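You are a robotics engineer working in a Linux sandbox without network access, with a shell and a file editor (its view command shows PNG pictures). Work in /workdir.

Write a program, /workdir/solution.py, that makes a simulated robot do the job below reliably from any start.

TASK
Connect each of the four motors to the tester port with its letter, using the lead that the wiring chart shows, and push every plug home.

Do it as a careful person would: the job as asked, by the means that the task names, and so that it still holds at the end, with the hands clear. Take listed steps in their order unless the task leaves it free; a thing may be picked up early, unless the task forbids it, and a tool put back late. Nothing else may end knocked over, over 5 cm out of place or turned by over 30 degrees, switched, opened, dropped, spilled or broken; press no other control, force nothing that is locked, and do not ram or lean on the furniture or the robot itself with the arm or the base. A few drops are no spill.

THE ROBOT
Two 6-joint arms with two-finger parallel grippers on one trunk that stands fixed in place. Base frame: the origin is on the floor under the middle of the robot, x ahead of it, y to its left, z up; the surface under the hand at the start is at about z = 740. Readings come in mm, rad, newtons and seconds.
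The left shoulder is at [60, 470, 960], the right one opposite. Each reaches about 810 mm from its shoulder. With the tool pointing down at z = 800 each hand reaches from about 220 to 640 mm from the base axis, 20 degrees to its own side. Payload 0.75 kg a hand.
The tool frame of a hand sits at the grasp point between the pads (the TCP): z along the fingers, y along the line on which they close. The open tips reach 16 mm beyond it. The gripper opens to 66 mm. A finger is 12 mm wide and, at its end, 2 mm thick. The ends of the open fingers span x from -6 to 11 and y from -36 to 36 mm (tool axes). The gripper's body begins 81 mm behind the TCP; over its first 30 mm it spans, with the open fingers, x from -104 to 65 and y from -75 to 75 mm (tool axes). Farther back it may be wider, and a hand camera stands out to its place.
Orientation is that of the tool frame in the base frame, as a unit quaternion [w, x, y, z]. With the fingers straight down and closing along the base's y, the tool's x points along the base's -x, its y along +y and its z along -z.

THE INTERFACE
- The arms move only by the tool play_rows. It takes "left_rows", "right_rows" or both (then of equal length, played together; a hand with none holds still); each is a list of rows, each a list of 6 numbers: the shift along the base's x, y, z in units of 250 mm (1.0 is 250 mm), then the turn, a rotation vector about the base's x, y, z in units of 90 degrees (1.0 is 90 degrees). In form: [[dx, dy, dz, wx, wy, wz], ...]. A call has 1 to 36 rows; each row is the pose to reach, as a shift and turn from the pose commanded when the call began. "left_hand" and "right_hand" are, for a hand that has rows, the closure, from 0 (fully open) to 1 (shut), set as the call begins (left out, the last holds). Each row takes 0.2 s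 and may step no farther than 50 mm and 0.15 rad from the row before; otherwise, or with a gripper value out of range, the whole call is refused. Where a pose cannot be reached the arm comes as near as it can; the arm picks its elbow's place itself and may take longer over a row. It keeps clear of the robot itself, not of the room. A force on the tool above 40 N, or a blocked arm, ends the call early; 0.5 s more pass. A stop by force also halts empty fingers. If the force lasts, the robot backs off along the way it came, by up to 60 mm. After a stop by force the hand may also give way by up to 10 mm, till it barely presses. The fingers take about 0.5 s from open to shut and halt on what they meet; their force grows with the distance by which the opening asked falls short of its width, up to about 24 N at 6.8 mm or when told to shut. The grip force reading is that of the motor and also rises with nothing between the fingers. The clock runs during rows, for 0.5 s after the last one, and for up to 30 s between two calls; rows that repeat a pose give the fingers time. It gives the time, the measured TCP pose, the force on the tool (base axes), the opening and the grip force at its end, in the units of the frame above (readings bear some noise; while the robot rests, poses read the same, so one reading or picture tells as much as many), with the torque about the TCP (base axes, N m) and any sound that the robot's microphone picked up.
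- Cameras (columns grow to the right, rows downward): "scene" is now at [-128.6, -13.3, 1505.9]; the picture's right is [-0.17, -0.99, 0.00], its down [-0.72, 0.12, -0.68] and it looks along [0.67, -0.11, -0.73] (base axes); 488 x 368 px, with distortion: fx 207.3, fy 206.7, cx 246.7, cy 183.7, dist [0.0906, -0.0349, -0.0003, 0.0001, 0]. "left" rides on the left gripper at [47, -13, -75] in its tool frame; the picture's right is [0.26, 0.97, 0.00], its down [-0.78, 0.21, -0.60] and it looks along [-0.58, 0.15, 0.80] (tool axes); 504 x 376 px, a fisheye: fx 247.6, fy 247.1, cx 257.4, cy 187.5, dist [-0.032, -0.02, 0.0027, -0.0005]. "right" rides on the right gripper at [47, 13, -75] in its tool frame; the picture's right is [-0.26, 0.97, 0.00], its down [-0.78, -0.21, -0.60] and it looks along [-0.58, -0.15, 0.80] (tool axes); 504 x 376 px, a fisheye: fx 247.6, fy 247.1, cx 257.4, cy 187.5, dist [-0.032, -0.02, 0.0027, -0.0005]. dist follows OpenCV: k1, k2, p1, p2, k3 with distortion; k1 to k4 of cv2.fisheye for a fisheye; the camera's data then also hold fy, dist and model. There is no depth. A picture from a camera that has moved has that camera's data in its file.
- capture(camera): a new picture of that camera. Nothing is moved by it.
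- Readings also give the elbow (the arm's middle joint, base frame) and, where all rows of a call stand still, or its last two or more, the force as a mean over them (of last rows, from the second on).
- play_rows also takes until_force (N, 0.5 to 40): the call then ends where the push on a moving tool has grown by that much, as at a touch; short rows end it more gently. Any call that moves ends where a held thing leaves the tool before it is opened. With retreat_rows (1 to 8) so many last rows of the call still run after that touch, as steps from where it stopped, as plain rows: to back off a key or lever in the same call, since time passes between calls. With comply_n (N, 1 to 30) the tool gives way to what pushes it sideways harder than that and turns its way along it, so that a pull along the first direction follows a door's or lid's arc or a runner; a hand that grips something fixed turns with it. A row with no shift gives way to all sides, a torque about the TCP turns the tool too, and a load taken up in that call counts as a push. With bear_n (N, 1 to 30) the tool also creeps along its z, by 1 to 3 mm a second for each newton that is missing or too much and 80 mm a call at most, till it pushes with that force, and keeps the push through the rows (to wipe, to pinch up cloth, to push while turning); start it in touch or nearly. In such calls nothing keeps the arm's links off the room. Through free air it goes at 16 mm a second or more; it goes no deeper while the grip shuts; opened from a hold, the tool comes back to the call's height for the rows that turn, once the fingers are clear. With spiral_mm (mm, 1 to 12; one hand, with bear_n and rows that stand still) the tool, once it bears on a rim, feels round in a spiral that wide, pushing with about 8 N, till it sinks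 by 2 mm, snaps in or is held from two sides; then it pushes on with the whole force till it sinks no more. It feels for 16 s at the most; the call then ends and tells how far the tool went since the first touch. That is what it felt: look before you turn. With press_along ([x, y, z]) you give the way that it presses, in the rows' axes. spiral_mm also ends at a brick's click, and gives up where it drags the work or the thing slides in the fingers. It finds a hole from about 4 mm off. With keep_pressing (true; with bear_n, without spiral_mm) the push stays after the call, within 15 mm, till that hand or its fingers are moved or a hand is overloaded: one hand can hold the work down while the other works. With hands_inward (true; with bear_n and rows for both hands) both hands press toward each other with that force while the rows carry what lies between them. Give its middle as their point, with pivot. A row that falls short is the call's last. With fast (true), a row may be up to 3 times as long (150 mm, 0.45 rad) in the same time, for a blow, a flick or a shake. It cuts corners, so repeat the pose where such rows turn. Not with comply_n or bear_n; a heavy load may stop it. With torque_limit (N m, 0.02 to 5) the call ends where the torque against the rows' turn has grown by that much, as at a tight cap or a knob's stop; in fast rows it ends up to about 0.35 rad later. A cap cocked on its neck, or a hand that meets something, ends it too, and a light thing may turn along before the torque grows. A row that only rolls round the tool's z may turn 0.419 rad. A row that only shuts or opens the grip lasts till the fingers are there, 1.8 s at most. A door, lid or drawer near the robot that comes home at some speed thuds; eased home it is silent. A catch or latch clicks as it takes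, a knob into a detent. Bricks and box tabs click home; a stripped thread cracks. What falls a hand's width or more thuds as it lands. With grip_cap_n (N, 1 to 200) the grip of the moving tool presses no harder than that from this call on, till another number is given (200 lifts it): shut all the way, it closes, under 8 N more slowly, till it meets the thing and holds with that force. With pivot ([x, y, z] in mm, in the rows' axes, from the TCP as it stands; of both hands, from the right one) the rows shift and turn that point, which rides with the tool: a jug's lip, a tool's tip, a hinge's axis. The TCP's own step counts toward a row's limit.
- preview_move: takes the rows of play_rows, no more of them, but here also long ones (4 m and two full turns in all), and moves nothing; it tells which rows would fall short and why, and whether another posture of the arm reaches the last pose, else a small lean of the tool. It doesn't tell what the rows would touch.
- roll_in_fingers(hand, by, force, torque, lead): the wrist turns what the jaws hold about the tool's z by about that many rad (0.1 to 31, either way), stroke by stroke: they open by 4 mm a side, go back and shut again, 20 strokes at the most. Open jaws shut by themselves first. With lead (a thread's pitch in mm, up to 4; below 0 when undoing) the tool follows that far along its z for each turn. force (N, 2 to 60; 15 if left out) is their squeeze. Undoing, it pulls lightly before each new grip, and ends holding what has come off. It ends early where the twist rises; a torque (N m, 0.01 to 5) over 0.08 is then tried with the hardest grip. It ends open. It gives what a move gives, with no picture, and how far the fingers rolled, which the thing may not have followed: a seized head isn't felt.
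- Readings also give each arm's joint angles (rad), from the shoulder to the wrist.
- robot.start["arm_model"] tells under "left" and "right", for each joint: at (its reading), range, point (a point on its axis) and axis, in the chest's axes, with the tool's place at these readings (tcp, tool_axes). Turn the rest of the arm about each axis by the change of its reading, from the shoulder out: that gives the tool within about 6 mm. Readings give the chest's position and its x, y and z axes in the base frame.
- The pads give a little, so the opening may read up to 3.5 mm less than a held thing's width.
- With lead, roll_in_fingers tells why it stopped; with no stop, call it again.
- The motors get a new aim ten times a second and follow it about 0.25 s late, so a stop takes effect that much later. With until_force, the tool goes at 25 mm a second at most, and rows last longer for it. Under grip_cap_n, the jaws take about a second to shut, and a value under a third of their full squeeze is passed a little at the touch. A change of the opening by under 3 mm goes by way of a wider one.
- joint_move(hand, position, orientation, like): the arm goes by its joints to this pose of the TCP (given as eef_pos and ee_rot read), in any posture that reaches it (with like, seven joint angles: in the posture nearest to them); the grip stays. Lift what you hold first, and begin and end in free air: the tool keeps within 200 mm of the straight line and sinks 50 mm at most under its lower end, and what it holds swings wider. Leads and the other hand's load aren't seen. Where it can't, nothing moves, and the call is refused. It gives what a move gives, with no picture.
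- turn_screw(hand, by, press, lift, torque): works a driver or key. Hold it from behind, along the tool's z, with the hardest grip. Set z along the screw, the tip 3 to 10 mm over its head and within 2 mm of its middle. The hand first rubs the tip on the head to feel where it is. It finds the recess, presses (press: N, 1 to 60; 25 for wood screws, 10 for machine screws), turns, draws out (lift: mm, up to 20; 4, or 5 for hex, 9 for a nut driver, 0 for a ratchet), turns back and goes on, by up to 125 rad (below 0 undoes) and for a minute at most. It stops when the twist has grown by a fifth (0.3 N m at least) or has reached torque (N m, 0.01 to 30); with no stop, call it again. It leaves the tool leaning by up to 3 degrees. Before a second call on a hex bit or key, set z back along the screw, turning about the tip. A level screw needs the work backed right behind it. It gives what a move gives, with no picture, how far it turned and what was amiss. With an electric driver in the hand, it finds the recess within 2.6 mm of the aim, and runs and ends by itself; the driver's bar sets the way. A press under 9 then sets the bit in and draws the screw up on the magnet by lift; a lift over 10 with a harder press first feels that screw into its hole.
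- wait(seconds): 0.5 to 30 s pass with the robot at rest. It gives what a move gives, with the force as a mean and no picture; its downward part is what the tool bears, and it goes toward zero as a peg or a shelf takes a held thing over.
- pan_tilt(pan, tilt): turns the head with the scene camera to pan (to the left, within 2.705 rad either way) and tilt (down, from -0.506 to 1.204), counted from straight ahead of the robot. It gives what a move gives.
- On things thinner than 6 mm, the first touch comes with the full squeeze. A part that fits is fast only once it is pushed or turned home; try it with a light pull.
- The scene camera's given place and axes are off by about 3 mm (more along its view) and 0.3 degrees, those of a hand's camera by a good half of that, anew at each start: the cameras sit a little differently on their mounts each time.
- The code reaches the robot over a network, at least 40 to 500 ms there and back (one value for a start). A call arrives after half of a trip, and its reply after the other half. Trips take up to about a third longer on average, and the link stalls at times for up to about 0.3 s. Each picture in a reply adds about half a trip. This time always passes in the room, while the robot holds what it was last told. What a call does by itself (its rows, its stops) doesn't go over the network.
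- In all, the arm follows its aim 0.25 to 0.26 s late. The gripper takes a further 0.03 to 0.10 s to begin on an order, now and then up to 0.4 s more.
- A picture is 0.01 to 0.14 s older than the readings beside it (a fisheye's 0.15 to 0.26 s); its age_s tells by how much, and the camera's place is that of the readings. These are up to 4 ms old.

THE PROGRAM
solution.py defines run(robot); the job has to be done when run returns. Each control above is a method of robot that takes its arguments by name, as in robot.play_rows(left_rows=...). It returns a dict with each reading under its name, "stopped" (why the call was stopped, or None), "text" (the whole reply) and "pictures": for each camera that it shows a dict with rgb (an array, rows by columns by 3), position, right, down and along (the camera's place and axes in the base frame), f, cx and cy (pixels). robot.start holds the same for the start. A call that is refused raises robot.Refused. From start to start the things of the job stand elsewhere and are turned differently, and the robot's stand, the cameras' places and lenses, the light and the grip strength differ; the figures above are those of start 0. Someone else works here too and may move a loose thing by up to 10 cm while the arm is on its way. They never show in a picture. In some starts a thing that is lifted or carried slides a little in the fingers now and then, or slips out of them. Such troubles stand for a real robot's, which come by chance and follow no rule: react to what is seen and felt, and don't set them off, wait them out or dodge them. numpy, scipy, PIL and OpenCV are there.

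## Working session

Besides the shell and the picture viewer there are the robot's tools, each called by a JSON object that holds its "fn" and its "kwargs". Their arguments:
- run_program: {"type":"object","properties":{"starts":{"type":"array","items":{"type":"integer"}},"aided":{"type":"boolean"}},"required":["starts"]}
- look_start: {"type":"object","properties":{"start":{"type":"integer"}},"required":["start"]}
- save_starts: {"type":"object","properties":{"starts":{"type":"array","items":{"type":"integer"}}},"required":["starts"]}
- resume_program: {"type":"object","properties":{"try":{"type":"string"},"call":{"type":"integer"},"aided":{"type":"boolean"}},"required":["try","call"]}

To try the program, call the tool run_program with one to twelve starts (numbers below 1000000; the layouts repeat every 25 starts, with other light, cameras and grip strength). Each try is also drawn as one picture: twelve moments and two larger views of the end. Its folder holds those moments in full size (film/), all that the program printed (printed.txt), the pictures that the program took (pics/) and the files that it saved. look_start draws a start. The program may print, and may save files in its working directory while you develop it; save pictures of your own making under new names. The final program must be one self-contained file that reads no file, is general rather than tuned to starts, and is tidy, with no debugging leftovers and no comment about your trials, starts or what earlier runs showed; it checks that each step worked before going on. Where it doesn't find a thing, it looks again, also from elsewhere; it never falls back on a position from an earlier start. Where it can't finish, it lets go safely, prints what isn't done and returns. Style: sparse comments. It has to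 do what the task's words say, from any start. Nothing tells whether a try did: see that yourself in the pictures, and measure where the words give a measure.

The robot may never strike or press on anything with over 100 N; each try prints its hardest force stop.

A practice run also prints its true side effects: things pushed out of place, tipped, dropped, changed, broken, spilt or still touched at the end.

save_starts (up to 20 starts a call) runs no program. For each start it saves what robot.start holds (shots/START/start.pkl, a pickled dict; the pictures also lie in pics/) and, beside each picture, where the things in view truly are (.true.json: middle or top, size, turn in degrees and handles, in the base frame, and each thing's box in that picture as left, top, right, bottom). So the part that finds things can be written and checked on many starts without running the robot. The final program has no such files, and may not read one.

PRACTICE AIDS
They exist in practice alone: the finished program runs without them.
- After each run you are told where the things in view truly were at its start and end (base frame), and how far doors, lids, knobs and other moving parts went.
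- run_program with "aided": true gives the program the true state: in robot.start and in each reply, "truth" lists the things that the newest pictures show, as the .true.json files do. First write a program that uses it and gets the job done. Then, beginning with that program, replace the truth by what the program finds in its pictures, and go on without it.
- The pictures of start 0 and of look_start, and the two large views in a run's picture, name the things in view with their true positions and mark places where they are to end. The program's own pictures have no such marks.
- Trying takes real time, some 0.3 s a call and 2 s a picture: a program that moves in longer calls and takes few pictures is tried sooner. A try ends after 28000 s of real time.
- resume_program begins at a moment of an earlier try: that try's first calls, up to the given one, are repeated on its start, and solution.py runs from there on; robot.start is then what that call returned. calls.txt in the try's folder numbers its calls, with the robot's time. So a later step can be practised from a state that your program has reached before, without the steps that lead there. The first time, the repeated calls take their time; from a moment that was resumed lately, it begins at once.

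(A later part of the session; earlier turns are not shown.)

```bash
cd /workdir; cat src/e_arm.py src/f_room.py
```

```text
# Sections through a finger: place along the tool's z, extent in x, thickness.
FINGER = np.array([(16, -2, 7, 2), (-30, -7, 21, 11), (-44, -8, 26, 15), (-50, -9, 32, 19),
                   (-58, -9, 32, 20), (-81, -12, 29, 23)])
TIP = np.array([7.0, 0, 16])
DOWN = np.diag([-1.0, 1, -1])


def fingers(opening):
    """Both fingers as convex pieces, in the tool's axes."""
    sections = [corners((x0, opening / 2, z), (x1, opening / 2 + thick, z))[::2] for z, x0, x1, thick in FINGER]
    return [np.vstack(pair) * [1, side, 1] for pair in zip(sections, sections[1:]) for side in (-1, 1)]


def pointing(place, yaw=0, pitch=0):
    return Pose(place, rot(Z * yaw * DEG) @ rot(-Y * pitch * DEG) @ DOWN)


class Chain:
    """The kinematics of one arm, with its six moving joints."""
    USED = [0, 1, 3, 4, 5, 6]

    def __init__(self, start, side):
        model = start['arm_model'][side]
        chest = Pose(start['chest position'], np.transpose(start['chest axes']))
        self.home = np.array(model['at'])[self.USED]
        self.limits = np.array(model['range'])[self.USED]
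        self.points = chest(np.array(model['point'])[self.USED])
        self.axes = np.array([unit(chest.R @ a) for a in np.array(model['axis'])[self.USED]])
        self.tool = chest @ Pose(model['tcp'], squared_up(np.transpose(model['tool_axes'])))
        self.wrist = self.tool.inv()(self.points[4])

    def forward(self, q):
        pose = Pose((0, 0, 0))
        for axis, point, turn in zip(self.axes, self.points, q - self.home):
            R = rot(axis * turn)
            pose = pose @ Pose(point - R @ point, R)
        return pose @ self.tool

    def levers(self, q, point):
        """How each joint moves a point of the tool, in mm per rad."""
        here = self.forward(q)(point)
        return np.array([self.forward(q + 1e-4 * d)(point) - here for d in np.eye(6)]) / 1e-4

    def inverse(self, pose):
        a, (shoulder, elbow, wrist) = self.axes, self.points[[1, 2, 4]]
        upper, fore, goal = elbow - shoulder, wrist - elbow, pose(self.wrist) - shoulder
        bend = (goal @ goal - upper @ upper - fore @ fore) / (2 * norm(upper) * norm(fore))
        now = angle_about(a[2], upper, fore)
        d0 = angle_about(a[0], wrist - shoulder, goal)
        d2 = np.sign(now) * np.arccos(np.clip(bend, -1, 1)) - now
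        R0, R2 = rot(a[0] * d0), rot(a[2] * d2)
        d1 = angle_about(a[1], upper + R2 @ fore, R0.T @ goal)
        rest = (R0 @ rot(a[1] * d1) @ R2).T @ pose.R @ self.tool.R.T
        now = angle_about(a[4], a[3], a[5])
        d4 = np.sign(now) * np.arccos(np.clip(a[3] @ rest @ a[5], -1, 1)) - now
        R4 = rot(a[4] * d4)
        d3 = angle_about(a[3], R4 @ a[5], rest @ a[5])
        d5 = angle_about(a[5], a[4], (rot(a[3] * d3) @ R4).T @ rest @ a[4])
        return (self.home + [d0, d1, d2, d3, d4, d5] + np.pi) % (2 * np.pi) - np.pi

    def margin(self, q):
        """The least room left to a joint limit, a straight elbow or a straight wrist (rad)."""
        room = np.minimum(q - self.limits[:, 0], self.limits[:, 1] - q).min()
        return min(room, q[2] - 0.35, q[4] - 0.15)


class Arm:
    # Unknowns that pictures of the rig reveal: joint offsets, base shift, camera shift and turn.
    DOUBT = np.r_[0.015, 0.02, 0.025, 0.05, 0.05, 0.05, 10, 10, 4, [1.6] * 3, [0.004] * 3]
    FRICTION = np.array([0.0024, 0.003, 0.005, 0.0025, 0.004, 0.002])
    WEIGHT = np.array([0, 4.1e-5, 2.7e-5, 7e-5, 5e-5, 0])

    def __init__(self, robot, side):
        self.robot, self.side = robot, side
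        self.sign = 1 if side == 'left' else -1
        self.chain = Chain(robot.start, side)
        self.error, self.doubt = np.zeros(15), np.diag(self.DOUBT ** 2)
        self.note(robot.start)
        self.commanded, self.aim, self.fixed_at = None, self.q, self.q
        self.white, self.tips_found = None, False
        self.mount = self.read.inv() @ View(robot.start['pictures'][side]).read

    def note(self, reply):
        w, x, y, z = reply[self.side + '_ee_rot']
        self.read = Pose(reply[self.side + '_eef_pos'], Rotation.from_quat([x, y, z, w]).as_matrix())
        self.q = self.chain.inverse(self.read)
        self.force = np.array(reply[self.side + '_contact_force'], float)
        self.opening = reply[self.side + '_opening']
        self.reply = reply

    def tool_at(self, q, error=None):
        error = self.error if error is None else error
        return self.chain.forward(q + error[:6]).shifted(error[6:9])

    def camera_at(self, q, error=None):
        error = self.error if error is None else error
        return self.tool_at(q, error) @ self.mount.nudged(error[9:])

    @property
    def pose(self):
        return self.tool_at(self.q)

    def joints_for(self, pose):
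        return self.chain.inverse(pose.shifted(-self.error[6:9])) - self.error[:6]

    def look(self, rig):
        view = View(self.robot.capture(camera=self.side)['pictures'][self.side])
        self.read = view.read @ self.mount.inv()
        self.q = self.chain.inverse(self.read)
        view.pose = self.camera_at(self.q)
        view.hide([self.pose(piece) for piece in fingers(self.opening)])
        if not view.balance(rig.mat) and self.white is not None:
            view.white = self.white
        self.white = view.white
        return view

    def find_tips(self, view):
        """Corrects the camera's place on the hand by where the fingertips appear."""
        eye = self.mount.nudged(self.error[9:])
        shape = cv2.GaussianBlur(1 - np.float32(view.silhouette(fingers(self.opening), pose=eye)), (0, 0), 1.2)
        rim = cv2.GaussianBlur(shape * (1 - shape), (0, 0), 1.5) > 0.01
        tips, seen = [], []
        for tip in (TIP + Y * self.opening / 2, TIP - Y * self.opening / 2):
            uv = view.project(tip, eye)
            low, high = np.int32(uv) - 24, np.int32(uv) + 24
            scores = correlate(np.sqrt(cut(view.grey, low - 14, high + 14)) * 20, cut(shape, low, high),
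                               cut(rim, low, high) > 0)
            if best := summit(scores, 0.85):
                tips.append(tip)
                seen.append(uv + best[0])
        if len(tips) < 2:
            return False

        def misses(change):
            return (view.project(tips, self.mount.nudged((self.error + change)[9:])) - seen) / 0.5
        change, self.doubt = robust_fit(misses, np.zeros(15), self.doubt)
        self.error = self.error + change
        view.pose = self.camera_at(self.q)
        return True

    def fix(self, view, rig, rough=False):
        """Corrects the arm's model, and with it the view's pose, by the rig's marks."""
        travel = np.abs(self.q - self.fixed_at)
        doubt = self.doubt + np.diag(np.r_[0.002 ** 2 + 0.008 ** 2 * np.minimum(travel, 1), np.zeros(9)])
        change, seen = np.zeros(15), []
        for reach, least in ((None, None), (4, 0.8), (2, 0.87)):
            if reach is None:
                seen = rig.search(view, *((45, (-6, -3, 0, 3, 6)) if rough else (12, (0,))))
            else:
                seen = rig.sightings(view, reach, least)
            if len(seen) < (4 if rough else 2):
                view.pose = self.camera_at(self.q)
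                return []
            points = np.array([mark.pose.p for mark, _, _ in seen])
            uv, sigma = np.array([s[1] for s in seen]), np.array([[s[2]] for s in seen])

            def misses(change):
                return (view.project(points, self.camera_at(self.q, self.error + change)) - uv) / sigma
            change, left = robust_fit(misses, change, doubt)
            view.pose = self.camera_at(self.q, self.error + change)
        agreeing = [s[0] for s, miss in zip(seen, misses(change)) if norm(miss) < 4]
        self.error, self.doubt, self.fixed_at = self.error + change, left, self.q
        return agreeing

    def lead(self, q, way=0):
        """How far each joint has to be aimed off its goal, against weight and friction."""
        sag = self.WEIGHT * self.chain.levers(q, (0, 0, -100))[:, 2]
        return sag + way * (self.FRICTION + 0.6 * np.abs(sag))

    def sync(self):
        """Sets the commanded pose, which rows count from, to a known one."""
        self.aim = self.q + self.lead(self.q)
        pose = self.chain.forward(self.aim)
        x, y, z, w = Rotation.from_matrix(pose.R).as_quat()
        self.note(self.robot.joint_move(hand=self.side, position=pose.p.tolist(), orientation=[w, x, y, z],
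                                        like=list(self.reply[self.side + '_joint angles'])))
        self.commanded = pose

    def rows(self, aims):
        scale = np.repeat([250, np.pi / 2], 3)
        return {self.side + '_rows': [(self.chain.forward(q).minus(self.commanded) / scale).tolist() for q in aims]}

    def send(self, rows, opening=None, **options):
        if opening is not None:
            options[self.side + '_hand'] = float(np.clip(1 - opening / 66, 0, 1))
        self.note(self.robot.play_rows(**rows, **options))
        if self.reply['stopped'] or 'out of reach' in self.reply['text']:
            self.commanded = None

    def stay(self, **options):
        self.send({self.side + '_rows': [[0] * 6] * 3}, **options)

    def play(self, aims, opening=None):
        """Plays rows that aim the joints at these angles."""
        self.send(self.rows(aims), opening)
        if self.reply['stopped']:
            raise Mishap(self.reply['stopped'])
        if self.commanded is None:
            self.sync()
        else:
            self.commanded, self.aim = self.chain.forward(aims[-1]), aims[-1]

    def would_reach(self, path):
        if self.commanded is None:
            self.sync()
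        picked = [path[i] for i in np.unique(np.linspace(0, len(path) - 1, 30).astype(int))]
        return 'would fall short' not in self.robot.preview_move(**self.rows(picked))['text']

    def spaced(self, a, b, pace):
        """Joint angles from a to b, close enough together for rows."""
        move = self.chain.forward(b).minus(self.chain.forward(a))
        count = int(max(norm(move[:3]) / pace, norm(move[3:]) / 0.11, np.abs(b - a).max() / 0.16)) + 1
        if count == 1:
            return [b]
        stops = np.linspace(a, b, count + 1)
        return [q for c, d in zip(stops, stops[1:]) for q in self.spaced(c, d, 1.15 * pace if pace < 38 else pace)]

    def follow(self, path, pace=30, opening=None):
        """Goes through joint angles."""
        if self.commanded is None:
            self.sync()
        aims, way, last = [self.aim], np.zeros(6), self.q
        for q in [q for a, b in zip([self.q] + path, path) for q in self.spaced(a, b, pace)]:
            moving = np.abs(q - last) > 0.0007
            way, last = np.where(moving, np.sign(q - last), way), np.where(moving, q, last)
            aims += self.spaced(aims[-1], q + self.lead(q, 0.9 * way), 48)
        for i in range(1, len(aims), 36):
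            self.play(aims[i:i + 36], opening)
        if norm(self.pose.p - self.tool_at(path[-1]).p) > 25:
            raise Mishap(f'the {self.side} hand fell short of its goal')

    def line(self, *goals):
        """Joint angles along straight lines of the tool."""
        path, start = [], self.pose
        for goal in goals:
            move = goal.minus(start)
            count = int(max(norm(move[:3]) / 30, norm(move[3:]) / 0.1)) + 1
            path += [self.joints_for(start.nudged(move * (i + 1) / count)) for i in range(count)]
            start = goal
        return path

    def move(self, *goals, **options):
        self.follow(self.line(*goals), **options)

    def approach(self, goal, run_up, within):
        """Comes to the goal along a line, and does so again if friction has left the tool off it."""
        shift = np.zeros(3)
        for _ in range(3):
            self.move(goal.shifted(shift + run_up))
            self.move(goal.shifted(shift), pace=6)
            miss = goal.p - self.pose.p
            if norm(miss - unit(run_up) * (miss @ unit(run_up))) < within:
                break
            shift += 0.8 * miss

    def sweep(self, start, goal, arch):
        """Joint angles that turn the wrist evenly while the tool follows an arch to the goal."""
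        end, origin = self.joints_for(goal), self.tool_at(start).p
        count = int(max(norm(goal.p - origin) / 40, np.abs(end - start).max() / 0.25)) + 2
        path, bend = [], np.zeros(6)
        for t in np.arange(1, count) / count:
            point = origin + t * (goal.p - origin) + np.sin(np.pi * t) * arch
            for _ in range(4):
                q = start + t * (end - start) + bend
                J = self.chain.levers(q, (0, 0, 0))[:3]
                bend[:3] += np.linalg.solve(J @ J.T + 900 * np.eye(3), J @ (point - self.tool_at(q).p))
            path.append(start + t * (end - start) + bend)
        return path + [end]


HOUSING = np.vstack([lattice((-27, -75, -111), (27, 75, -81), 15), lattice((35, -30, -100), (70, 30, -68), 15),
                     lattice((-104, -30, -150), (-45, 30, -108), 20), lattice((-45, -45, -240), (45, 45, -111), 30)])
FINGER_SKIN = np.array([(x, y, z) for z in [*range(16, -30, -4), *range(-30, -82, -10)]
                        for x0, x1, thick in [[np.interp(-z, -FINGER[:, 0], FINGER[:, i]) for i in (1, 2, 3)]]
                        for x in np.linspace(x0, x1, 4) for y in (0, thick)])


def hold(tilt, twist=0, lean=0):
    """The tool in the axes of a lying plug that it grips by the sides, its fingers tilted toward the nose."""
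    R = rot(Z * twist * DEG) @ rot(X * lean * DEG) @ rot(-Y * tilt * DEG) @ DOWN
    height = 4.5 * abs(R[2, 0]) + 11 * abs(R[2, 1]) - 4
    return Pose([4.4 * R[0, 2] - 4.5, 0, height] - R @ [2.5, 0, 16], R)


def stretch(points):
    """Where to pinch a piece of cable that these points outline, or None if they form no thin line."""
    if len(points) < 7:
        return None
    spread, axes = np.linalg.eigh(np.cov(points[:, :2].T))
    if spread[0] > 6 or spread[1] < 45:
        return None
    return lying(points.mean(0), np.arctan2(axes[1, 1], axes[0, 1])) @ Pose((4.5, 0, -2.5))


def locate_cable(view, colour, expected):
    grid = expected(lattice((-20, -14, -1), (11, 14, -1), 1))
    found = stretch(grid[view.sample(view.share(colour), view.project(grid)) > 0.5])
    if found and found.R[:, 0] @ expected.R[:, 0] < 0:
        return found @ Pose(-9 * X, rot(np.pi * Z))
    return found


def locate_plug(view, colour, expected):
    found = find_plugs(view, colour, expected.p[:2] - 30, expected.p[:2] + 30)
    if not found or found[0][0] < 0.7:
        return None
    pose, length = fit_plug(view, colour, found[0][1], (5, 5, 1.5, 1, 1, 8))
    pose = pose if length > 30 else found[0][1]
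    return lying(pose.p, heading(pose)).shifted(Z * np.clip(pose.p[2] - TABLE - 6, -0.5, 3))


def gap(points, pose, low, high):
    """How far the nearest of the points is from a box."""
    local = pose.inv()(points)
    return np.linalg.norm(np.maximum(np.maximum(low - local, local - high), 0), axis=1).min()


class Room:
    """What the hands have to keep clear of."""

    def __init__(self, rig):
        self.rig, self.seated = rig, {}
        boxes = [((-38, -100, 0), (36, 100, PORT_Z)), ((62, -400, 0), (300, 400, 300))]
        for y in MOTOR_Y:
            boxes += [((SOCKET_X, y - 26, 0), (23, y + 26, 68)), ((-24, y - 24, 68), (24, y + 24, 94))]
        self.fixed = [(rig.pose, np.array(low), np.array(high)) for low, high in boxes]

    def unplugged(self, colour):
        return 2 - list(self.seated.values()).count(colour)

    def seated_plugs(self):
        return [self.rig.mouth(site) @ SEATED for site in self.seated]

    def clearance(self, tool, opening, plugs=(), load=None):
        """The room left round a hand, and round the plug that it carries by this hold."""
        skin = FINGER_SKIN + Y * opening / 2
        slim = tool(np.vstack([skin, skin * [1, -1, 1]] + ([load.inv()(np.vstack([NOSE, BODY]))] if load else [])))
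        bulky = tool(HOUSING)
        boxes = self.fixed + [(plug, BODY_LOW - [6, 0, 0], BODY_HIGH + [6, 0, 0]) for plug in [*self.seated_plugs(), *plugs]]
        return min(bulky[:, 2].min() - TABLE - 4, *(min(gap(slim, *box), gap(bulky, *box) - 4) for box in boxes))


Plug = namedtuple('Plug', 'colour pose score')


class Bench:
    """The loose plugs and the cables on the mat."""
    LOW, HIGH, PITCH = np.array([170.0, -480]), np.array([540.0, 480]), 3.0

    def __init__(self, room, views):
        self.room, self.plugs, self.cables = room, [], {}
        xs, ys = (np.arange(a, b, self.PITCH) for a, b in zip(self.LOW, self.HIGH))
        self.grid = np.dstack([*np.meshgrid(xs, ys), np.full((len(ys), len(xs)), TABLE + 3)])
        for view in views:
            view.hide([plug(BODY) for plug in room.seated_plugs()])
        uvs = [view.project(self.grid) for view in views]
        unseen = [~view.sees(self.grid) for view in views]
        for colour in LEADS:
            maps = [view.sample(view.share(colour), uv) > 0.3 for view, uv in zip(views, uvs)]
            near = [cv2.dilate(np.uint8(m), np.ones((5, 5))) > 0 for m in maps]
            self.cables[colour] = (np.any([m & ~u for m, u in zip(maps, unseen)], 0)
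                                   & np.all([n | u for n, u in zip(near, unseen)], 0))
            self.plugs += self.loose(colour, views)

    def loose(self, colour, views):
        missing = self.room.unplugged(colour)
        found = [Plug(colour, pose, score) for view in views if missing
                 for score, pose in find_plugs(view, colour, self.LOW, self.HIGH) if score > 0.6]
        found.sort(key=lambda plug: -plug.score)
        return [a for n, a in enumerate(found) if all(norm(a.pose.p - b.pose.p) > 24 for b in found[:n])][:missing]

    def plugs_but(self, pose):
        return [plug.pose for plug in self.plugs if plug.pose is not pose]

    def clutter(self, colour, pose, rim):
        """The area, in square mm, of other leads within a rim round a plug."""
        others = np.any([cable for other, cable in self.cables.items() if other != colour], 0)
        local = pose.inv()(self.grid[others])[:, :2]
        return ((local > BODY_LOW[:2] - rim) & (local < BODY_HIGH[:2] + rim)).all(1).sum() * self.PITCH ** 2

    def other_end(self, colour, plug):
        """Where the lead's other plug is, if that is known."""
        ends = [self.room.rig.mouth(site) for site, seated in self.room.seated.items() if seated == colour]
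        ends += [other.pose for other in self.plugs if other.colour == colour and other is not plug]
        return ends[0].p if ends else None

    def stretches(self, colour):
        """Places where a lead's cable lies straight and by itself."""
        points, found = self.grid[self.cables[colour]], []
        for point in points[::3]:
            pose = stretch(points[np.linalg.norm(points - point, axis=1) < 18])
            if pose and all(norm(pose.p - other.p) > 12 for other in found) and not self.clutter(colour, pose, 2):
                found.append(pose)
        return found
```

```bash
cd /workdir; cat src/g_plan.py src/z_job.py
```

```text
OPEN, AJAR, SHUT = 66, 26, 0
PLUG_WIDTH, CABLE_WIDTH = (14.0, 18.0), (0.5, 6.5)
TILTS = {'motor': (35, 28, 41, 20, 14), 'port': (36, 41)}
SLACK_LEAD = 320
Grasp = namedtuple('Grasp', 'arm tilt twist lean')
Step = namedtuple('Step', 'colour place grasp site spot by_cable', defaults=(None, None, False))


def hover(tool):
    return (tool @ Pose(-20 * Z)).shifted(25 * Z)


def standoff(mouth, grip):
    return mouth @ TOUCHING @ Pose(-18 * X) @ grip @ Pose(-30 * Z)


def bearing(direction):
    return np.arctan2(direction[1], direction[0])


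def heading(pose):
    return bearing(pose.R[:, 0])


def apart(a, b):
    return abs((a - b + np.pi) % (2 * np.pi) - np.pi)


def leeway(arm, *poses):
    """The least joint margin at these neighbouring poses of the tool."""
    q = np.array([arm.joints_for(pose) for pose in poses])
    return -1 if np.ptp(q, axis=0).max() > 1.5 else min(map(arm.chain.margin, q))


class Planner:
    """Chooses which plug to take next, with which hand, and where to."""

    def __init__(self, arms, room, wiring):
        self.arms, self.room, self.rig, self.wiring = arms, room, room.rig, wiring
        self.setbacks = []

    def open_sites(self, colour):
        sites = [self.rig.site(kind, self.wiring[colour]) for kind in ('motor', 'port')]
        return [site for site in sites if site not in self.room.seated]

    def can_insert(self, arm, site, grip, least=0.06):
        mouth = self.rig.mouth(site)
        return (leeway(arm, standoff(mouth, grip), mouth @ SEATED @ grip) > least
                and self.room.clearance(mouth @ SEATED @ grip, PLUG_WIDTH[1]) > 0.5)

    def can_take(self, grasp, pose, others=(), least=0.07):
        tool = pose @ hold(*grasp[1:])
        return (leeway(grasp.arm, hover(tool), tool, tool.shifted(50 * Z)) > least
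                and all(self.room.clearance(t, AJAR, others) > 2.5 for t in (tool, tool.shifted(14 * Z), hover(tool))))

    def inserters(self, site):
        options = [(arm, tilt) for tilt in TILTS[site.kind] for arm in self.arms]
        return [(arm, tilt) for arm, tilt in options if self.can_insert(arm, site, hold(tilt))]

    def tries(self, colour, pose):
        return sum(failed == colour and norm(place - pose.p) < 25 for failed, place in self.setbacks)

    def before_motor(self, site, pose):
        x, y, _ = self.rig.mouth(site).inv()(pose.p)
        return site.kind == 'motor' and x > -100 and abs(y) < 45

    def cost(self, bench, plug, site):
        """Motors come first, then the ports that other leads will arch over."""
        motor = self.rig.site('motor', self.wiring[plug.colour])
        ends = [other for other in bench.plugs if other.colour == plug.colour]
        nearer = min(ends, key=lambda end: norm(end.pose.p - self.rig.mouth(motor).p))
        cost = 2 * sum(self.before_motor(site, other.pose) for other in bench.plugs if other is not plug)
        if motor not in self.room.seated:
            return cost + 4 * (plug is not nearer or site != motor) + 2 * ((plug is nearer) != (site == motor))
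        span = sorted([PORT_Y[site.index], MOTOR_Y[motor.index]])
        return cost + 1.5 + 2 * sum(span[0] < PORT_Y[s.index] < span[1] for s in SITES[4:] if s not in self.room.seated)

    def steps(self, bench):
        """The steps that could be taken next, the most promising first."""
        options = []
        for plug in bench.plugs:
            colour, tries = plug.colour, self.tries(plug.colour, plug.pose)
            doubt = (min(bench.clutter(colour, plug.pose, 6) / 60, 1.5) + 10 * max(0.85 - plug.score, 0)
                     + 1.2 * tries - plug.pose.p[0] / 500)
            costs = {site: self.cost(bench, plug, site) for site in self.open_sites(colour)}
            for site, cost in costs.items():
                options.append((doubt + cost + 0.6 * tries, self.insertions, plug, site))
                options.append((doubt + cost + 0.4, self.relocations, plug, site))
            site = min(costs, key=costs.get)
            if self.rig.pose.inv()(plug.pose.p)[0] > -85 or any(self.before_motor(s, plug.pose) for s in SITES):
                if costs[site] < 1:
                    options.append((doubt - 1.2, self.insertions, plug, site))
                options.append((doubt - 1, self.relocations, plug, site))
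                options.append((doubt - 0.6 - 0.3 * tries, self.tows, plug, colour))
            options.append((doubt + costs[site] + 1.6 - 0.7 * tries, self.tows, plug, colour))
        for colour in LEADS:
            if sum(plug.colour == colour for plug in bench.plugs) < self.room.unplugged(colour):
                options.append((9, self.tows, None, colour))
        for _, kind, *details in sorted(options, key=lambda option: option[0]):
            yield from islice(kind(bench, *details), 6)

    def insertions(self, bench, plug, site):
        for least, twist, (arm, tilt) in product((0.15, 0.07), (0, 8, -8), self.inserters(site)):
            grasp = Grasp(arm, tilt, twist, 0)
            if self.can_take(grasp, plug.pose, bench.plugs_but(plug.pose), least):
                yield Step(plug.colour, plug.pose, grasp, site)

    def moves(self, place, spots, obstacles, leans):
        """Grasps that can shift something from its place to one of the spots: cost, grasp and spot."""
        options = []
        for lean, twist, tilt, arm in product(leans, (0, 180), (0, 15, -15, 30, -30), self.arms):
            grasp, grip = Grasp(arm, tilt, twist, lean), hold(tilt, twist, lean)
            if options and abs(lean) > abs(options[0][1].lean):
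                break
            if self.can_take(grasp, place, obstacles):
                roll = arm.joints_for(place @ grip)[5]
                fitting = ((cost, spot) for cost, spot in spots if abs(arm.joints_for(spot @ grip)[5] - roll) < 3.3
                           and self.can_take(grasp, spot, obstacles, 0.1))
                for cost, spot in islice(fitting, 1):
                    cost += abs(tilt) / 100 + twist / 900 + 4 * max(0.2 - leeway(arm, place @ grip), 0)
                    options.append((cost, grasp, spot))
        return sorted(options, key=lambda option: option[0])

    def free_places(self):
        return [place for place in lattice((270, -270, TABLE), (420, 270, TABLE), 30)
                if not any(self.before_motor(site, Pose(place)) for site in SITES)]

    def relocations(self, bench, plug, site):
        """Ways to lay a plug where a hand that reaches its socket can take it."""
        takers = [(arm, hover(hold(tilt))) for arm, tilt in self.inserters(site) if tilt == TILTS[site.kind][0]]
        anchor, spots = bench.other_end(plug.colour, plug), []
        anchor = plug.pose(-SLACK_LEAD * X) if anchor is None else anchor
        for place in self.free_places():
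            if 50 < norm(place - plug.pose.p) and norm(place - anchor) < SLACK_LEAD:
                cost = norm(place - plug.pose.p) / 250 + min(bench.clutter(plug.colour, Pose(place + 4.5 * X), 22) / 60, 3)
                spots += [(cost + apart(h, bearing(place - anchor)) + 0.3 * apart(h, heading(plug.pose)), lying(place, h))
                          for h in np.arange(-180, 180, 20) * DEG
                          if any(all(leeway(arm, lying(place, h + turn) @ grip) > 0.2 for turn in (-0.35, 0.35))
                                 for arm, grip in takers)]
        spots.sort(key=lambda spot: spot[0])
        for _, grasp, spot in self.moves(plug.pose, spots, bench.plugs_but(plug.pose), (0, 12, -12, 22, -22)):
            yield Step(plug.colour, plug.pose, grasp, spot=spot)

    def tows(self, bench, plug, colour):
        """Ways to draw a plug that cannot be taken, or is not seen, into the open by its cable."""
        anchor, stretches = bench.other_end(colour, plug), bench.stretches(colour)
        if not stretches or (plug is None and anchor is None):
            return
        end = plug.pose.p if plug else max((s.p for s in stretches), key=lambda p: norm(p - anchor))
        tied = self.room.unplugged(colour) == 1
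        for place in sorted(stretches, key=lambda s: abs(norm(s.p - end) - 45) + 60 * self.tries(colour, s))[:12]:
            tail, spots = norm(place.p - end) + (0 if plug else 40), []
            for goal in self.free_places():
                trailing = goal + unit(end - goal) * tail
                if norm(end - goal) > tail + 50 and not (tied and norm(goal - anchor) > SLACK_LEAD - tail):
                    turn = (bearing(end - goal) - heading(place) + np.pi / 2) % np.pi - np.pi / 2
                    spots.append((max(trailing[0] - 420, 0) / 20 + abs(trailing[1]) / 400 + norm(goal - place.p) / 200,
                                  lying(goal, heading(place) + turn)))
            spots.sort(key=lambda spot: spot[0])
            for _, grasp, spot in self.moves(place, spots, bench.plugs_but(None), (0,))[:2]:
                yield Step(colour, place, grasp, spot=spot, by_cable=True)


ARCHES = [30 * Z, 70 * Z, 50 * Z - 60 * X, 110 * Z - 40 * X, 80 * Z - 130 * X, 0 * Z]


class Job:
    def __init__(self, robot):
        self.robot = robot
        self.arms = [Arm(robot, 'left'), Arm(robot, 'right')]
        self.rig = self.room = self.planner = None
        self.held = None

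    def do(self):
        self.locate_rig()
        for arm in self.arms:
            self.calibrate(arm)
        if len(self.rig.letters) < len(SITES):
            raise Mishap('the letters on the motors and ports could not be read')
        self.planner = Planner(self.arms, self.room, self.read_wiring())
        idle = 0
        for _ in range(45):
            if len(self.room.seated) == len(SITES):
                return
            bench = self.survey(idle)
            step = next((step for step in self.planner.steps(bench) if self.permitted(step)), None)
            idle = 0 if step else idle + 1
            if step:
                self.attempt(step, bench)
            elif idle > 4:
                raise Mishap('no remaining plug can be found or reached')

    def name(self, site):
        return f'{site.kind} {self.rig.letters[site]}'

    def route(self, arm, goal):
        load = self.held[1] if self.held else None

        def clearance(tool):
            return self.room.clearance(tool, arm.opening, load=load) if self.room else 99
        wanted, options = min(25, clearance(arm.pose) - 1, clearance(goal) - 1), []
        for arch in ARCHES:
            path = arm.sweep(arm.q, goal, arch)
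            if min(map(arm.chain.margin, path)) > min(0.03, arm.chain.margin(arm.q)):
                options.append((min(clearance(arm.tool_at(q)) for q in path), path))
                if options[-1][0] >= wanted:
                    break
        room, path = max(options, key=lambda option: option[0], default=(0, None))
        return path if path and room >= min(6, wanted) else None

    def travel(self, arm, goal, opening=None):
        path = self.route(arm, goal)
        if path is None:
            raise Mishap(f'there is no clear way for the {arm.side} hand')
        arm.follow(path, 22 if self.held else 36, opening)

    def park(self, arm, variant=0):
        """Lifts a hand to where it is out of the way and overlooks its half of the mat."""
        x, y, z, yaw = [(330, 270, 1030, 95), (400, 230, 980, 110), (290, 330, 1000, 60)][variant % 3]
        middle = self.rig.pose.p[1] if self.rig else 0
        goal = pointing((x, arm.sign * y + 0.5 * middle, z), -arm.sign * yaw, -8)
        if norm(arm.pose.p - goal.p) > 15:
            self.travel(arm, goal, OPEN)

    def locate_rig(self):
        for arm in self.arms:
            self.park(arm)
        for variant, pan in enumerate((0, 0.25, -0.25)):
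            for arm in self.arms:
                self.park(arm, variant)
            self.robot.pan_tilt(pan=pan, tilt=0.85)
            view = View(self.robot.capture(camera='scene')['pictures']['scene'])
            view.balance(lattice((250, -250, TABLE), (450, 250, TABLE), 10))
            if pose := find_rig(view):
                self.rig = Rig(pose)
                self.room = Room(self.rig)
                return
        raise Mishap('the motors and the tester were not found')

    def calibrate(self, arm):
        """Shows the rig to a hand's camera from several sides, and reads the letters meanwhile."""
        fixes = 0
        for x, y, z, yaw, pitch in [(-100, 70, 120, 0, 25), (-120, 175, 90, 0, 35), (-110, 20, 115, -10, 25),
                                    (-130, 130, 130, -20, 25), (-120, 210, 100, -20, 30), (-90, 110, 110, 10, 20)]:
            goal = self.rig.pose @ pointing((x, arm.sign * y, z), arm.sign * yaw, pitch)
            if leeway(arm, goal) < 0.1:
                continue
            self.travel(arm, goal, OPEN)
            view = arm.look(self.rig)
            if arm.fix(view, self.rig, rough=fixes < 2):
                fixes += 1
                if self.rig.read(view):
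                    arm.fix(view, self.rig)
            unread = arm is self.arms[-1] and len(self.rig.letters) < len(SITES)
            if fixes >= 3 and not unread:
                break
        self.park(arm)
        if fixes < 2:
            raise Mishap(f'the {arm.side} camera does not recognise the rig')

    def read_wiring(self):
        arm, evidence = self.arms[0], {colour: np.zeros(4) for colour in LEADS}
        for x, y, z, yaw in [(-190, 140, 260, -22), (-160, 140, 270, -36), (-160, 160, 250, -10), (-220, 200, 300, -30)]:
            self.travel(arm, self.rig.pose @ pointing((x, y, z), yaw, 15), OPEN)
            for colour, scores in read_chart(arm.look(self.rig), self.rig).items():
                evidence[colour] = max(evidence[colour], scores, key=distinctness)
            if letters := assign(list(evidence.values())):
                print('chart:', ', '.join(f'{colour} lead for {letter}' for colour, letter in zip(LEADS, letters)))
                return dict(zip(LEADS, letters))
        raise Mishap('the wiring chart could not be read')

    def see(self, arm):
        view = arm.look(self.rig)
        if self.held:
            plug = arm.pose @ self.held[1].inv()
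            view.hide([plug(BODY), plug(NOSE), plug(BOOT)], 5)
        arm.fix(view, self.rig)
        return view

    def survey(self, variant):
        for arm in self.arms:
            self.park(arm, variant)
        return Bench(self.room, [self.see(arm) for arm in self.arms])

    def permitted(self, step):
        """Whether the robot's own body leaves the hand room to take the plug."""
        arm, tool = step.grasp.arm, step.place @ hold(*step.grasp[1:])
        path = self.route(arm, hover(tool))
        return bool(path) and arm.would_reach(path + [arm.joints_for(tool.shifted(-6 * X))])

    def attempt(self, step, bench):
        arm = step.grasp.arm
        try:
            self.take(step, bench)
            if step.site:
                self.insert(arm, step.site)
            else:
                self.lay_down(arm, step.spot)
        except Mishap as mishap:
            print(f'{step.colour} lead: {mishap}')
            self.planner.setbacks.append((step.colour, step.place.p))
            self.recover(arm)

    def take(self, step, bench):
        grasp, place = step.grasp, step.place
        arm, grip = grasp.arm, hold(*grasp[1:])
        self.travel(arm, hover(place @ grip), AJAR)
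        for _ in range(3):
            view = self.see(arm)
            arm.tips_found = arm.tips_found or arm.find_tips(view)
            expected, place = place, (locate_cable if step.by_cable else locate_plug)(view, step.colour, place)
            if place is None:
                raise Mishap('it is no longer where it was seen')
            if not self.planner.can_take(grasp, place, bench.plugs_but(step.place), 0.02):
                raise Mishap('it cannot be taken as it lies')
            if norm(place.p - expected.p) < 12 and apart(heading(place), heading(expected)) < 20 * DEG:
                break
            arm.move(hover(place @ grip))
        arm.approach(place @ grip, 14 * Z, 1.5)
        arm.stay(opening=SHUT)
        low, high = CABLE_WIDTH if step.by_cable else PLUG_WIDTH
        if not low < arm.opening < high + abs(grasp.lean) / 8:
            raise Mishap(f'the fingers closed to {arm.opening} mm')
        self.held = step.colour, hold(grasp.tilt) if step.site else grip
        arm.move(arm.pose.shifted((45 if step.site else 25) * Z), pace=12)

    def lay_down(self, arm, spot):
        tool = spot @ self.held[1]
        self.travel(arm, tool.shifted(30 * Z))
        arm.move(tool.shifted(0.5 * Z), pace=8)
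        self.let_go(arm)
        arm.move(arm.pose.shifted(45 * Z), pace=15)

    def let_go(self, arm):
        arm.stay(opening=AJAR)
        self.held = None

    def study_grip(self, arm, site):
        """Measures how the plug sits in the fingers, and where the hand is."""
        colour, grip = self.held
        view = self.see(arm)
        pose, length = fit_plug(view, colour, arm.pose @ grip.inv(), (3, 2, 3, 2, 6, 3))
        if length < 40:
            raise Mishap('the plug does not sit in the fingers as it should')
        self.held = colour, pose.inv() @ arm.pose
        if not self.planner.can_insert(arm, site, self.held[1], 0.02):
            raise Mishap('the plug has shifted too far in the fingers')
        return self.held[1]

    def insert(self, arm, site):
        colour, grip = self.held
        mouth = self.rig.mouth(site)
        axis, touching = mouth.R[:, 0], mouth @ TOUCHING
        self.travel(arm, standoff(mouth, grip))
        for _ in range(3):
            grip = self.study_grip(arm, site)
            arm.move(touching @ Pose(-10 * X) @ grip, pace=12)
            grip = self.study_grip(arm, site)
            arm.approach(touching @ Pose(-2.5 * X) @ grip, -7.5 * axis, 1.0)
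            arm.stay(bear_n=15, spiral_mm=4, press_along=axis.tolist())
            if 'snap' in arm.reply.get('heard', ''):
                self.room.seated[site] = colour
                self.let_go(arm)
                arm.move(arm.pose @ Pose(-45 * Z), pace=12)
                self.see(arm)
                print(f'{colour} lead: home in {self.name(site)}')
                return
            arm.move(arm.pose.shifted(-15 * axis), standoff(mouth, grip), pace=10)
        raise Mishap(f'the plug did not go into {self.name(site)}')

    def recover(self, arm):
        """Lays down what the hand still holds, and lifts it clear."""
        for _ in range(3):
            try:
                if self.held and arm.opening > 0.8:
                    here = arm.pose @ self.held[1].inv()
                    place = np.minimum(here.p, self.rig.pose.p[0] - 130 + 1e4 * (Y + Z))
                    spots = [lying(place + arm.sign * y * Y, h * DEG) for y in (0, 60) for h in (0, -45, 45, -90, 90)]
                    self.lay_down(arm, max(spots, key=lambda spot: min(leeway(arm, spot @ self.held[1]), 0.2)))
                else:
                    self.let_go(arm)
                    arm.move((arm.pose @ Pose(-20 * Z)).shifted(20 * Z), pace=12)
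                return self.park(arm)
            except Mishap as mishap:
                print(f'while backing out: {mishap}')


def run(robot):
    job = Job(robot)
    try:
        job.do()
    except Mishap as mishap:
        print(f'stopping: {mishap}')
    for arm in job.arms:
        job.park(arm)
```

```bash
cd /workdir; cat dev/dbg2.py; cat dev/x1.py; cat dev/lib.py
```

```text
# ---- development tracing ----
import pickle, time, traceback, sys, types
np.set_printoptions(suppress=True, linewidth=190, precision=1)
LOG = []
class Spy:
    def __init__(s, robot):
        s._r = robot; s.start = robot.start; s.Refused = robot.Refused; s.truth = robot.start.get('truth'); s.n = 0; s.t = 0
        LOG.append(('start', {}, robot.start))
    def __getattr__(s, name):
        def call(**kw):
            r = getattr(s._r, name)(**kw); s.n += 1
            if r.get('truth') is not None: s.truth = r['truth']
            s.t = r.get('time_s', s.t)
            LOG.append((name, kw, r))
            known = ('time_s', 'left_', 'right_', 'chest', 'head pan', 'left joints', 'right joints', 'taken', 'stops so')
            ex = [l[:200] for l in r.get('text', '').split('\n') if l and not l.startswith(known)]
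            if ex and not (name == 'preview_move' and 'short' not in ex[0]): say('  !', name, ex)
            return r
        return call
SPY = None
def say(*a): print(f'[{SPY.n} {SPY.t:.0f}s]', *a)
def hd(p): return np.r_[p.p, heading(p) / DEG].round().astype(int).tolist()
def tp(colour): return [(*map(int, t['centre']), int((t['yaw'] + 270) % 360 - 180), t['tilt']) for t in SPY.truth or [] if t['name'] == colour + ' motor plug']
def df(a, b):
    d = (b.inv() @ a).minus(Pose((0, 0, 0))); return np.r_[d[:3], d[3:] / DEG]
VIEWS = []
def wrap(owner, name, after=None, before=None):
    f = owner[name] if isinstance(owner, dict) else getattr(owner, name)
    def g(*a, **k):
        pre = before(*a, **k) if before else None
        r = f(*a, **k)
        if after: after(r, pre, *a, **k)
        return r
    owner.__setitem__(name, g) if isinstance(owner, dict) else setattr(owner, name, g)
G = globals()
def _fix(r, pre, arm, view, rig, **k):
    d = arm.pose.minus(pre); say('  fix', arm.side, len(r), np.r_[d[:3], d[3:] / DEG])
    VIEWS.append((len(LOG) - 1, arm.side, view.pose.p, view.pose.R, arm.pose.p, arm.pose.R, arm.opening, view.white))
wrap(Arm, 'fix', _fix, lambda arm, *a, **k: arm.pose)
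wrap(Arm, 'find_tips', lambda r, pre, arm, v: say('  tips', r, arm.error[9:12]))
wrap(Arm, 'approach', lambda r, pre, arm, g, *a: say('  approach', (SPY.n - pre) // 2, arm.pose.p - g.p, 'F', arm.force), lambda *a: SPY.n)
wrap(Arm, 'stay', lambda r, pre, arm, **k: say('  stay', {a: b for a, b in k.items() if a != 'press_along'}, 'opening', arm.opening, 'moved', arm.pose.p - pre.p), lambda arm, **k: arm.pose)
wrap(G, 'find_rig', lambda r, pre, v: say('rig', r and hd(r)))
wrap(G, 'fit_plug', lambda r, pre, v, c, prior, *a, **k: say('  fit', r[1], df(r[0], prior), 'at', r[0].p, tp(c)))
def _bench(r, pre, b, *a):
    for c in LEADS: say('  bench', c, [(round(p.score, 2), hd(p.pose), int(b.clutter(c, p.pose, 6))) for p in b.plugs if p.colour == c], tp(c))
wrap(Bench, '__init__', _bench)
def _att(job, step, bench):
    keep(job)
    say('STEP', step.colour, 'CABLE' * step.by_cable, hd(step.place), step.grasp.arm.side, step.grasp[1:], step.site and job.name(step.site), step.spot and hd(step.spot))
wrap(Job, 'attempt', None, _att)
_m = sys.modules['solmod'] = types.ModuleType('solmod')
for _k, _c in list(G.items()):
    if isinstance(_c, type) and _c.__module__ == __name__: _c.__module__ = 'solmod'; setattr(_m, _k, _c)
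SAVED = {}
def keep(job):
    SAVED[SPY.n] = pickle.dumps(dict(arms=[{k: v for k, v in a.__dict__.items() if k != 'robot'} for a in job.arms], rig=job.rig.pose, letters=job.rig.letters,
                                     seated=job.room.seated, wiring=job.planner.wiring, setbacks=job.planner.setbacks))
_run = run
def run(robot):
    global SPY
    SPY = Spy(robot); t0 = time.process_time()
    try:
        _run(SPY)
    except Exception:
        print(traceback.format_exc())
    finally:
        say('END cpu', round(time.process_time() - t0))
        pickle.dump(LOG, open('log.pkl', 'wb')); pickle.dump(SAVED, open('state.pkl', 'wb')); pickle.dump(VIEWS, open('views.pkl', 'wb'))
def _run(robot):
    side = 'left' if robot.start['left_opening'] < 20 else 'right'
    col = 'green' if side == 'left' else 'yellow'
    A = Arm.__new__(Arm); A.robot, A.side = robot, side; A.chain = Chain(pickle.load(open('/workdir/shots/0/start.pkl', 'rb')), side); A.note(robot.start); A.error = np.zeros(15); p0 = A.read
    def show(tag):
        robot.capture(camera=side); say(tag, A.read.p - p0.p, df(A.read, p0)[3:], A.force, A.opening, [(t['centre'], t['yaw'], t['tilt']) for t in robot.truth if t['name'] == col + ' motor plug'])
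    show('start')
    q0 = A.q; A.commanded = None
    def back():
        A.commanded = None; A.move(A.pose.shifted(-14 * X), pace=8)
        sh = np.zeros(3)
        A.approach(p0, -8 * X, 0.5); show('again')
    for kw in (dict(bear_n=15, spiral_mm=7), dict(bear_n=6, spiral_mm=4), dict(bear_n=6, spiral_mm=7), dict(bear_n=15, spiral_mm=2.5)):
        A.stay(press_along=[1, 0, 0], **kw); show(str(kw))
        back()
import glob,pickle,json,time,sys
for _f in sorted(glob.glob('/workdir/src/[a-z]_*.py')): exec(compile(open(_f).read(),_f,'exec'))
np.set_printoptions(suppress=True,linewidth=170,precision=2)
def start(s): return pickle.load(open(f'/workdir/shots/{s}/start.pkl','rb'))
def truth(s):
    T={}
    for c in ['scene','left','right']:
        for t in json.load(open(f'/workdir/shots/{s}/pics/000_{c}.true.json'))['things']: T[(t['name'],tuple(t['centre']))]=t
    return list(T.values())
def rig_dy(s):
    for t in truth(s):
        if t['name']=='fan bridge': return t['centre'][1]+470
    return {2:50,5:0,15:0,12:-50,1:100}.get(s)
def std_rig(dy):
    r=Rig(Pose((541.7,-11+dy,740)))
    for i in range(4): r.name(Site('port',i),'XYZE'[i]); r.name(Site('motor',i),'YXEZ'[i])
    return r
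def draw_plug(im,view,pose,k=1,col=(255,0,255),off=(0,0)):
    for B in (corners(BODY_LOW,BODY_HIGH),NOSE,BOOT):
        uv=((view.project(pose(B))-off+.5)*k-.5)
        cv2.polylines(im,[cv2.convexHull(np.int32(uv*8))],True,col,1,cv2.LINE_AA,3)
def crop(v,c,half=50,k=6,gamma=0.6):
    off=np.int32(c)-half; im=cut(np.float32(255*(v.rgb/255)**gamma),off,off+2*half)
    return np.ascontiguousarray(np.uint8(np.clip(cv2.resize(im,None,fx=k,fy=k,interpolation=cv2.INTER_CUBIC),0,255))[...,::-1]),off
```

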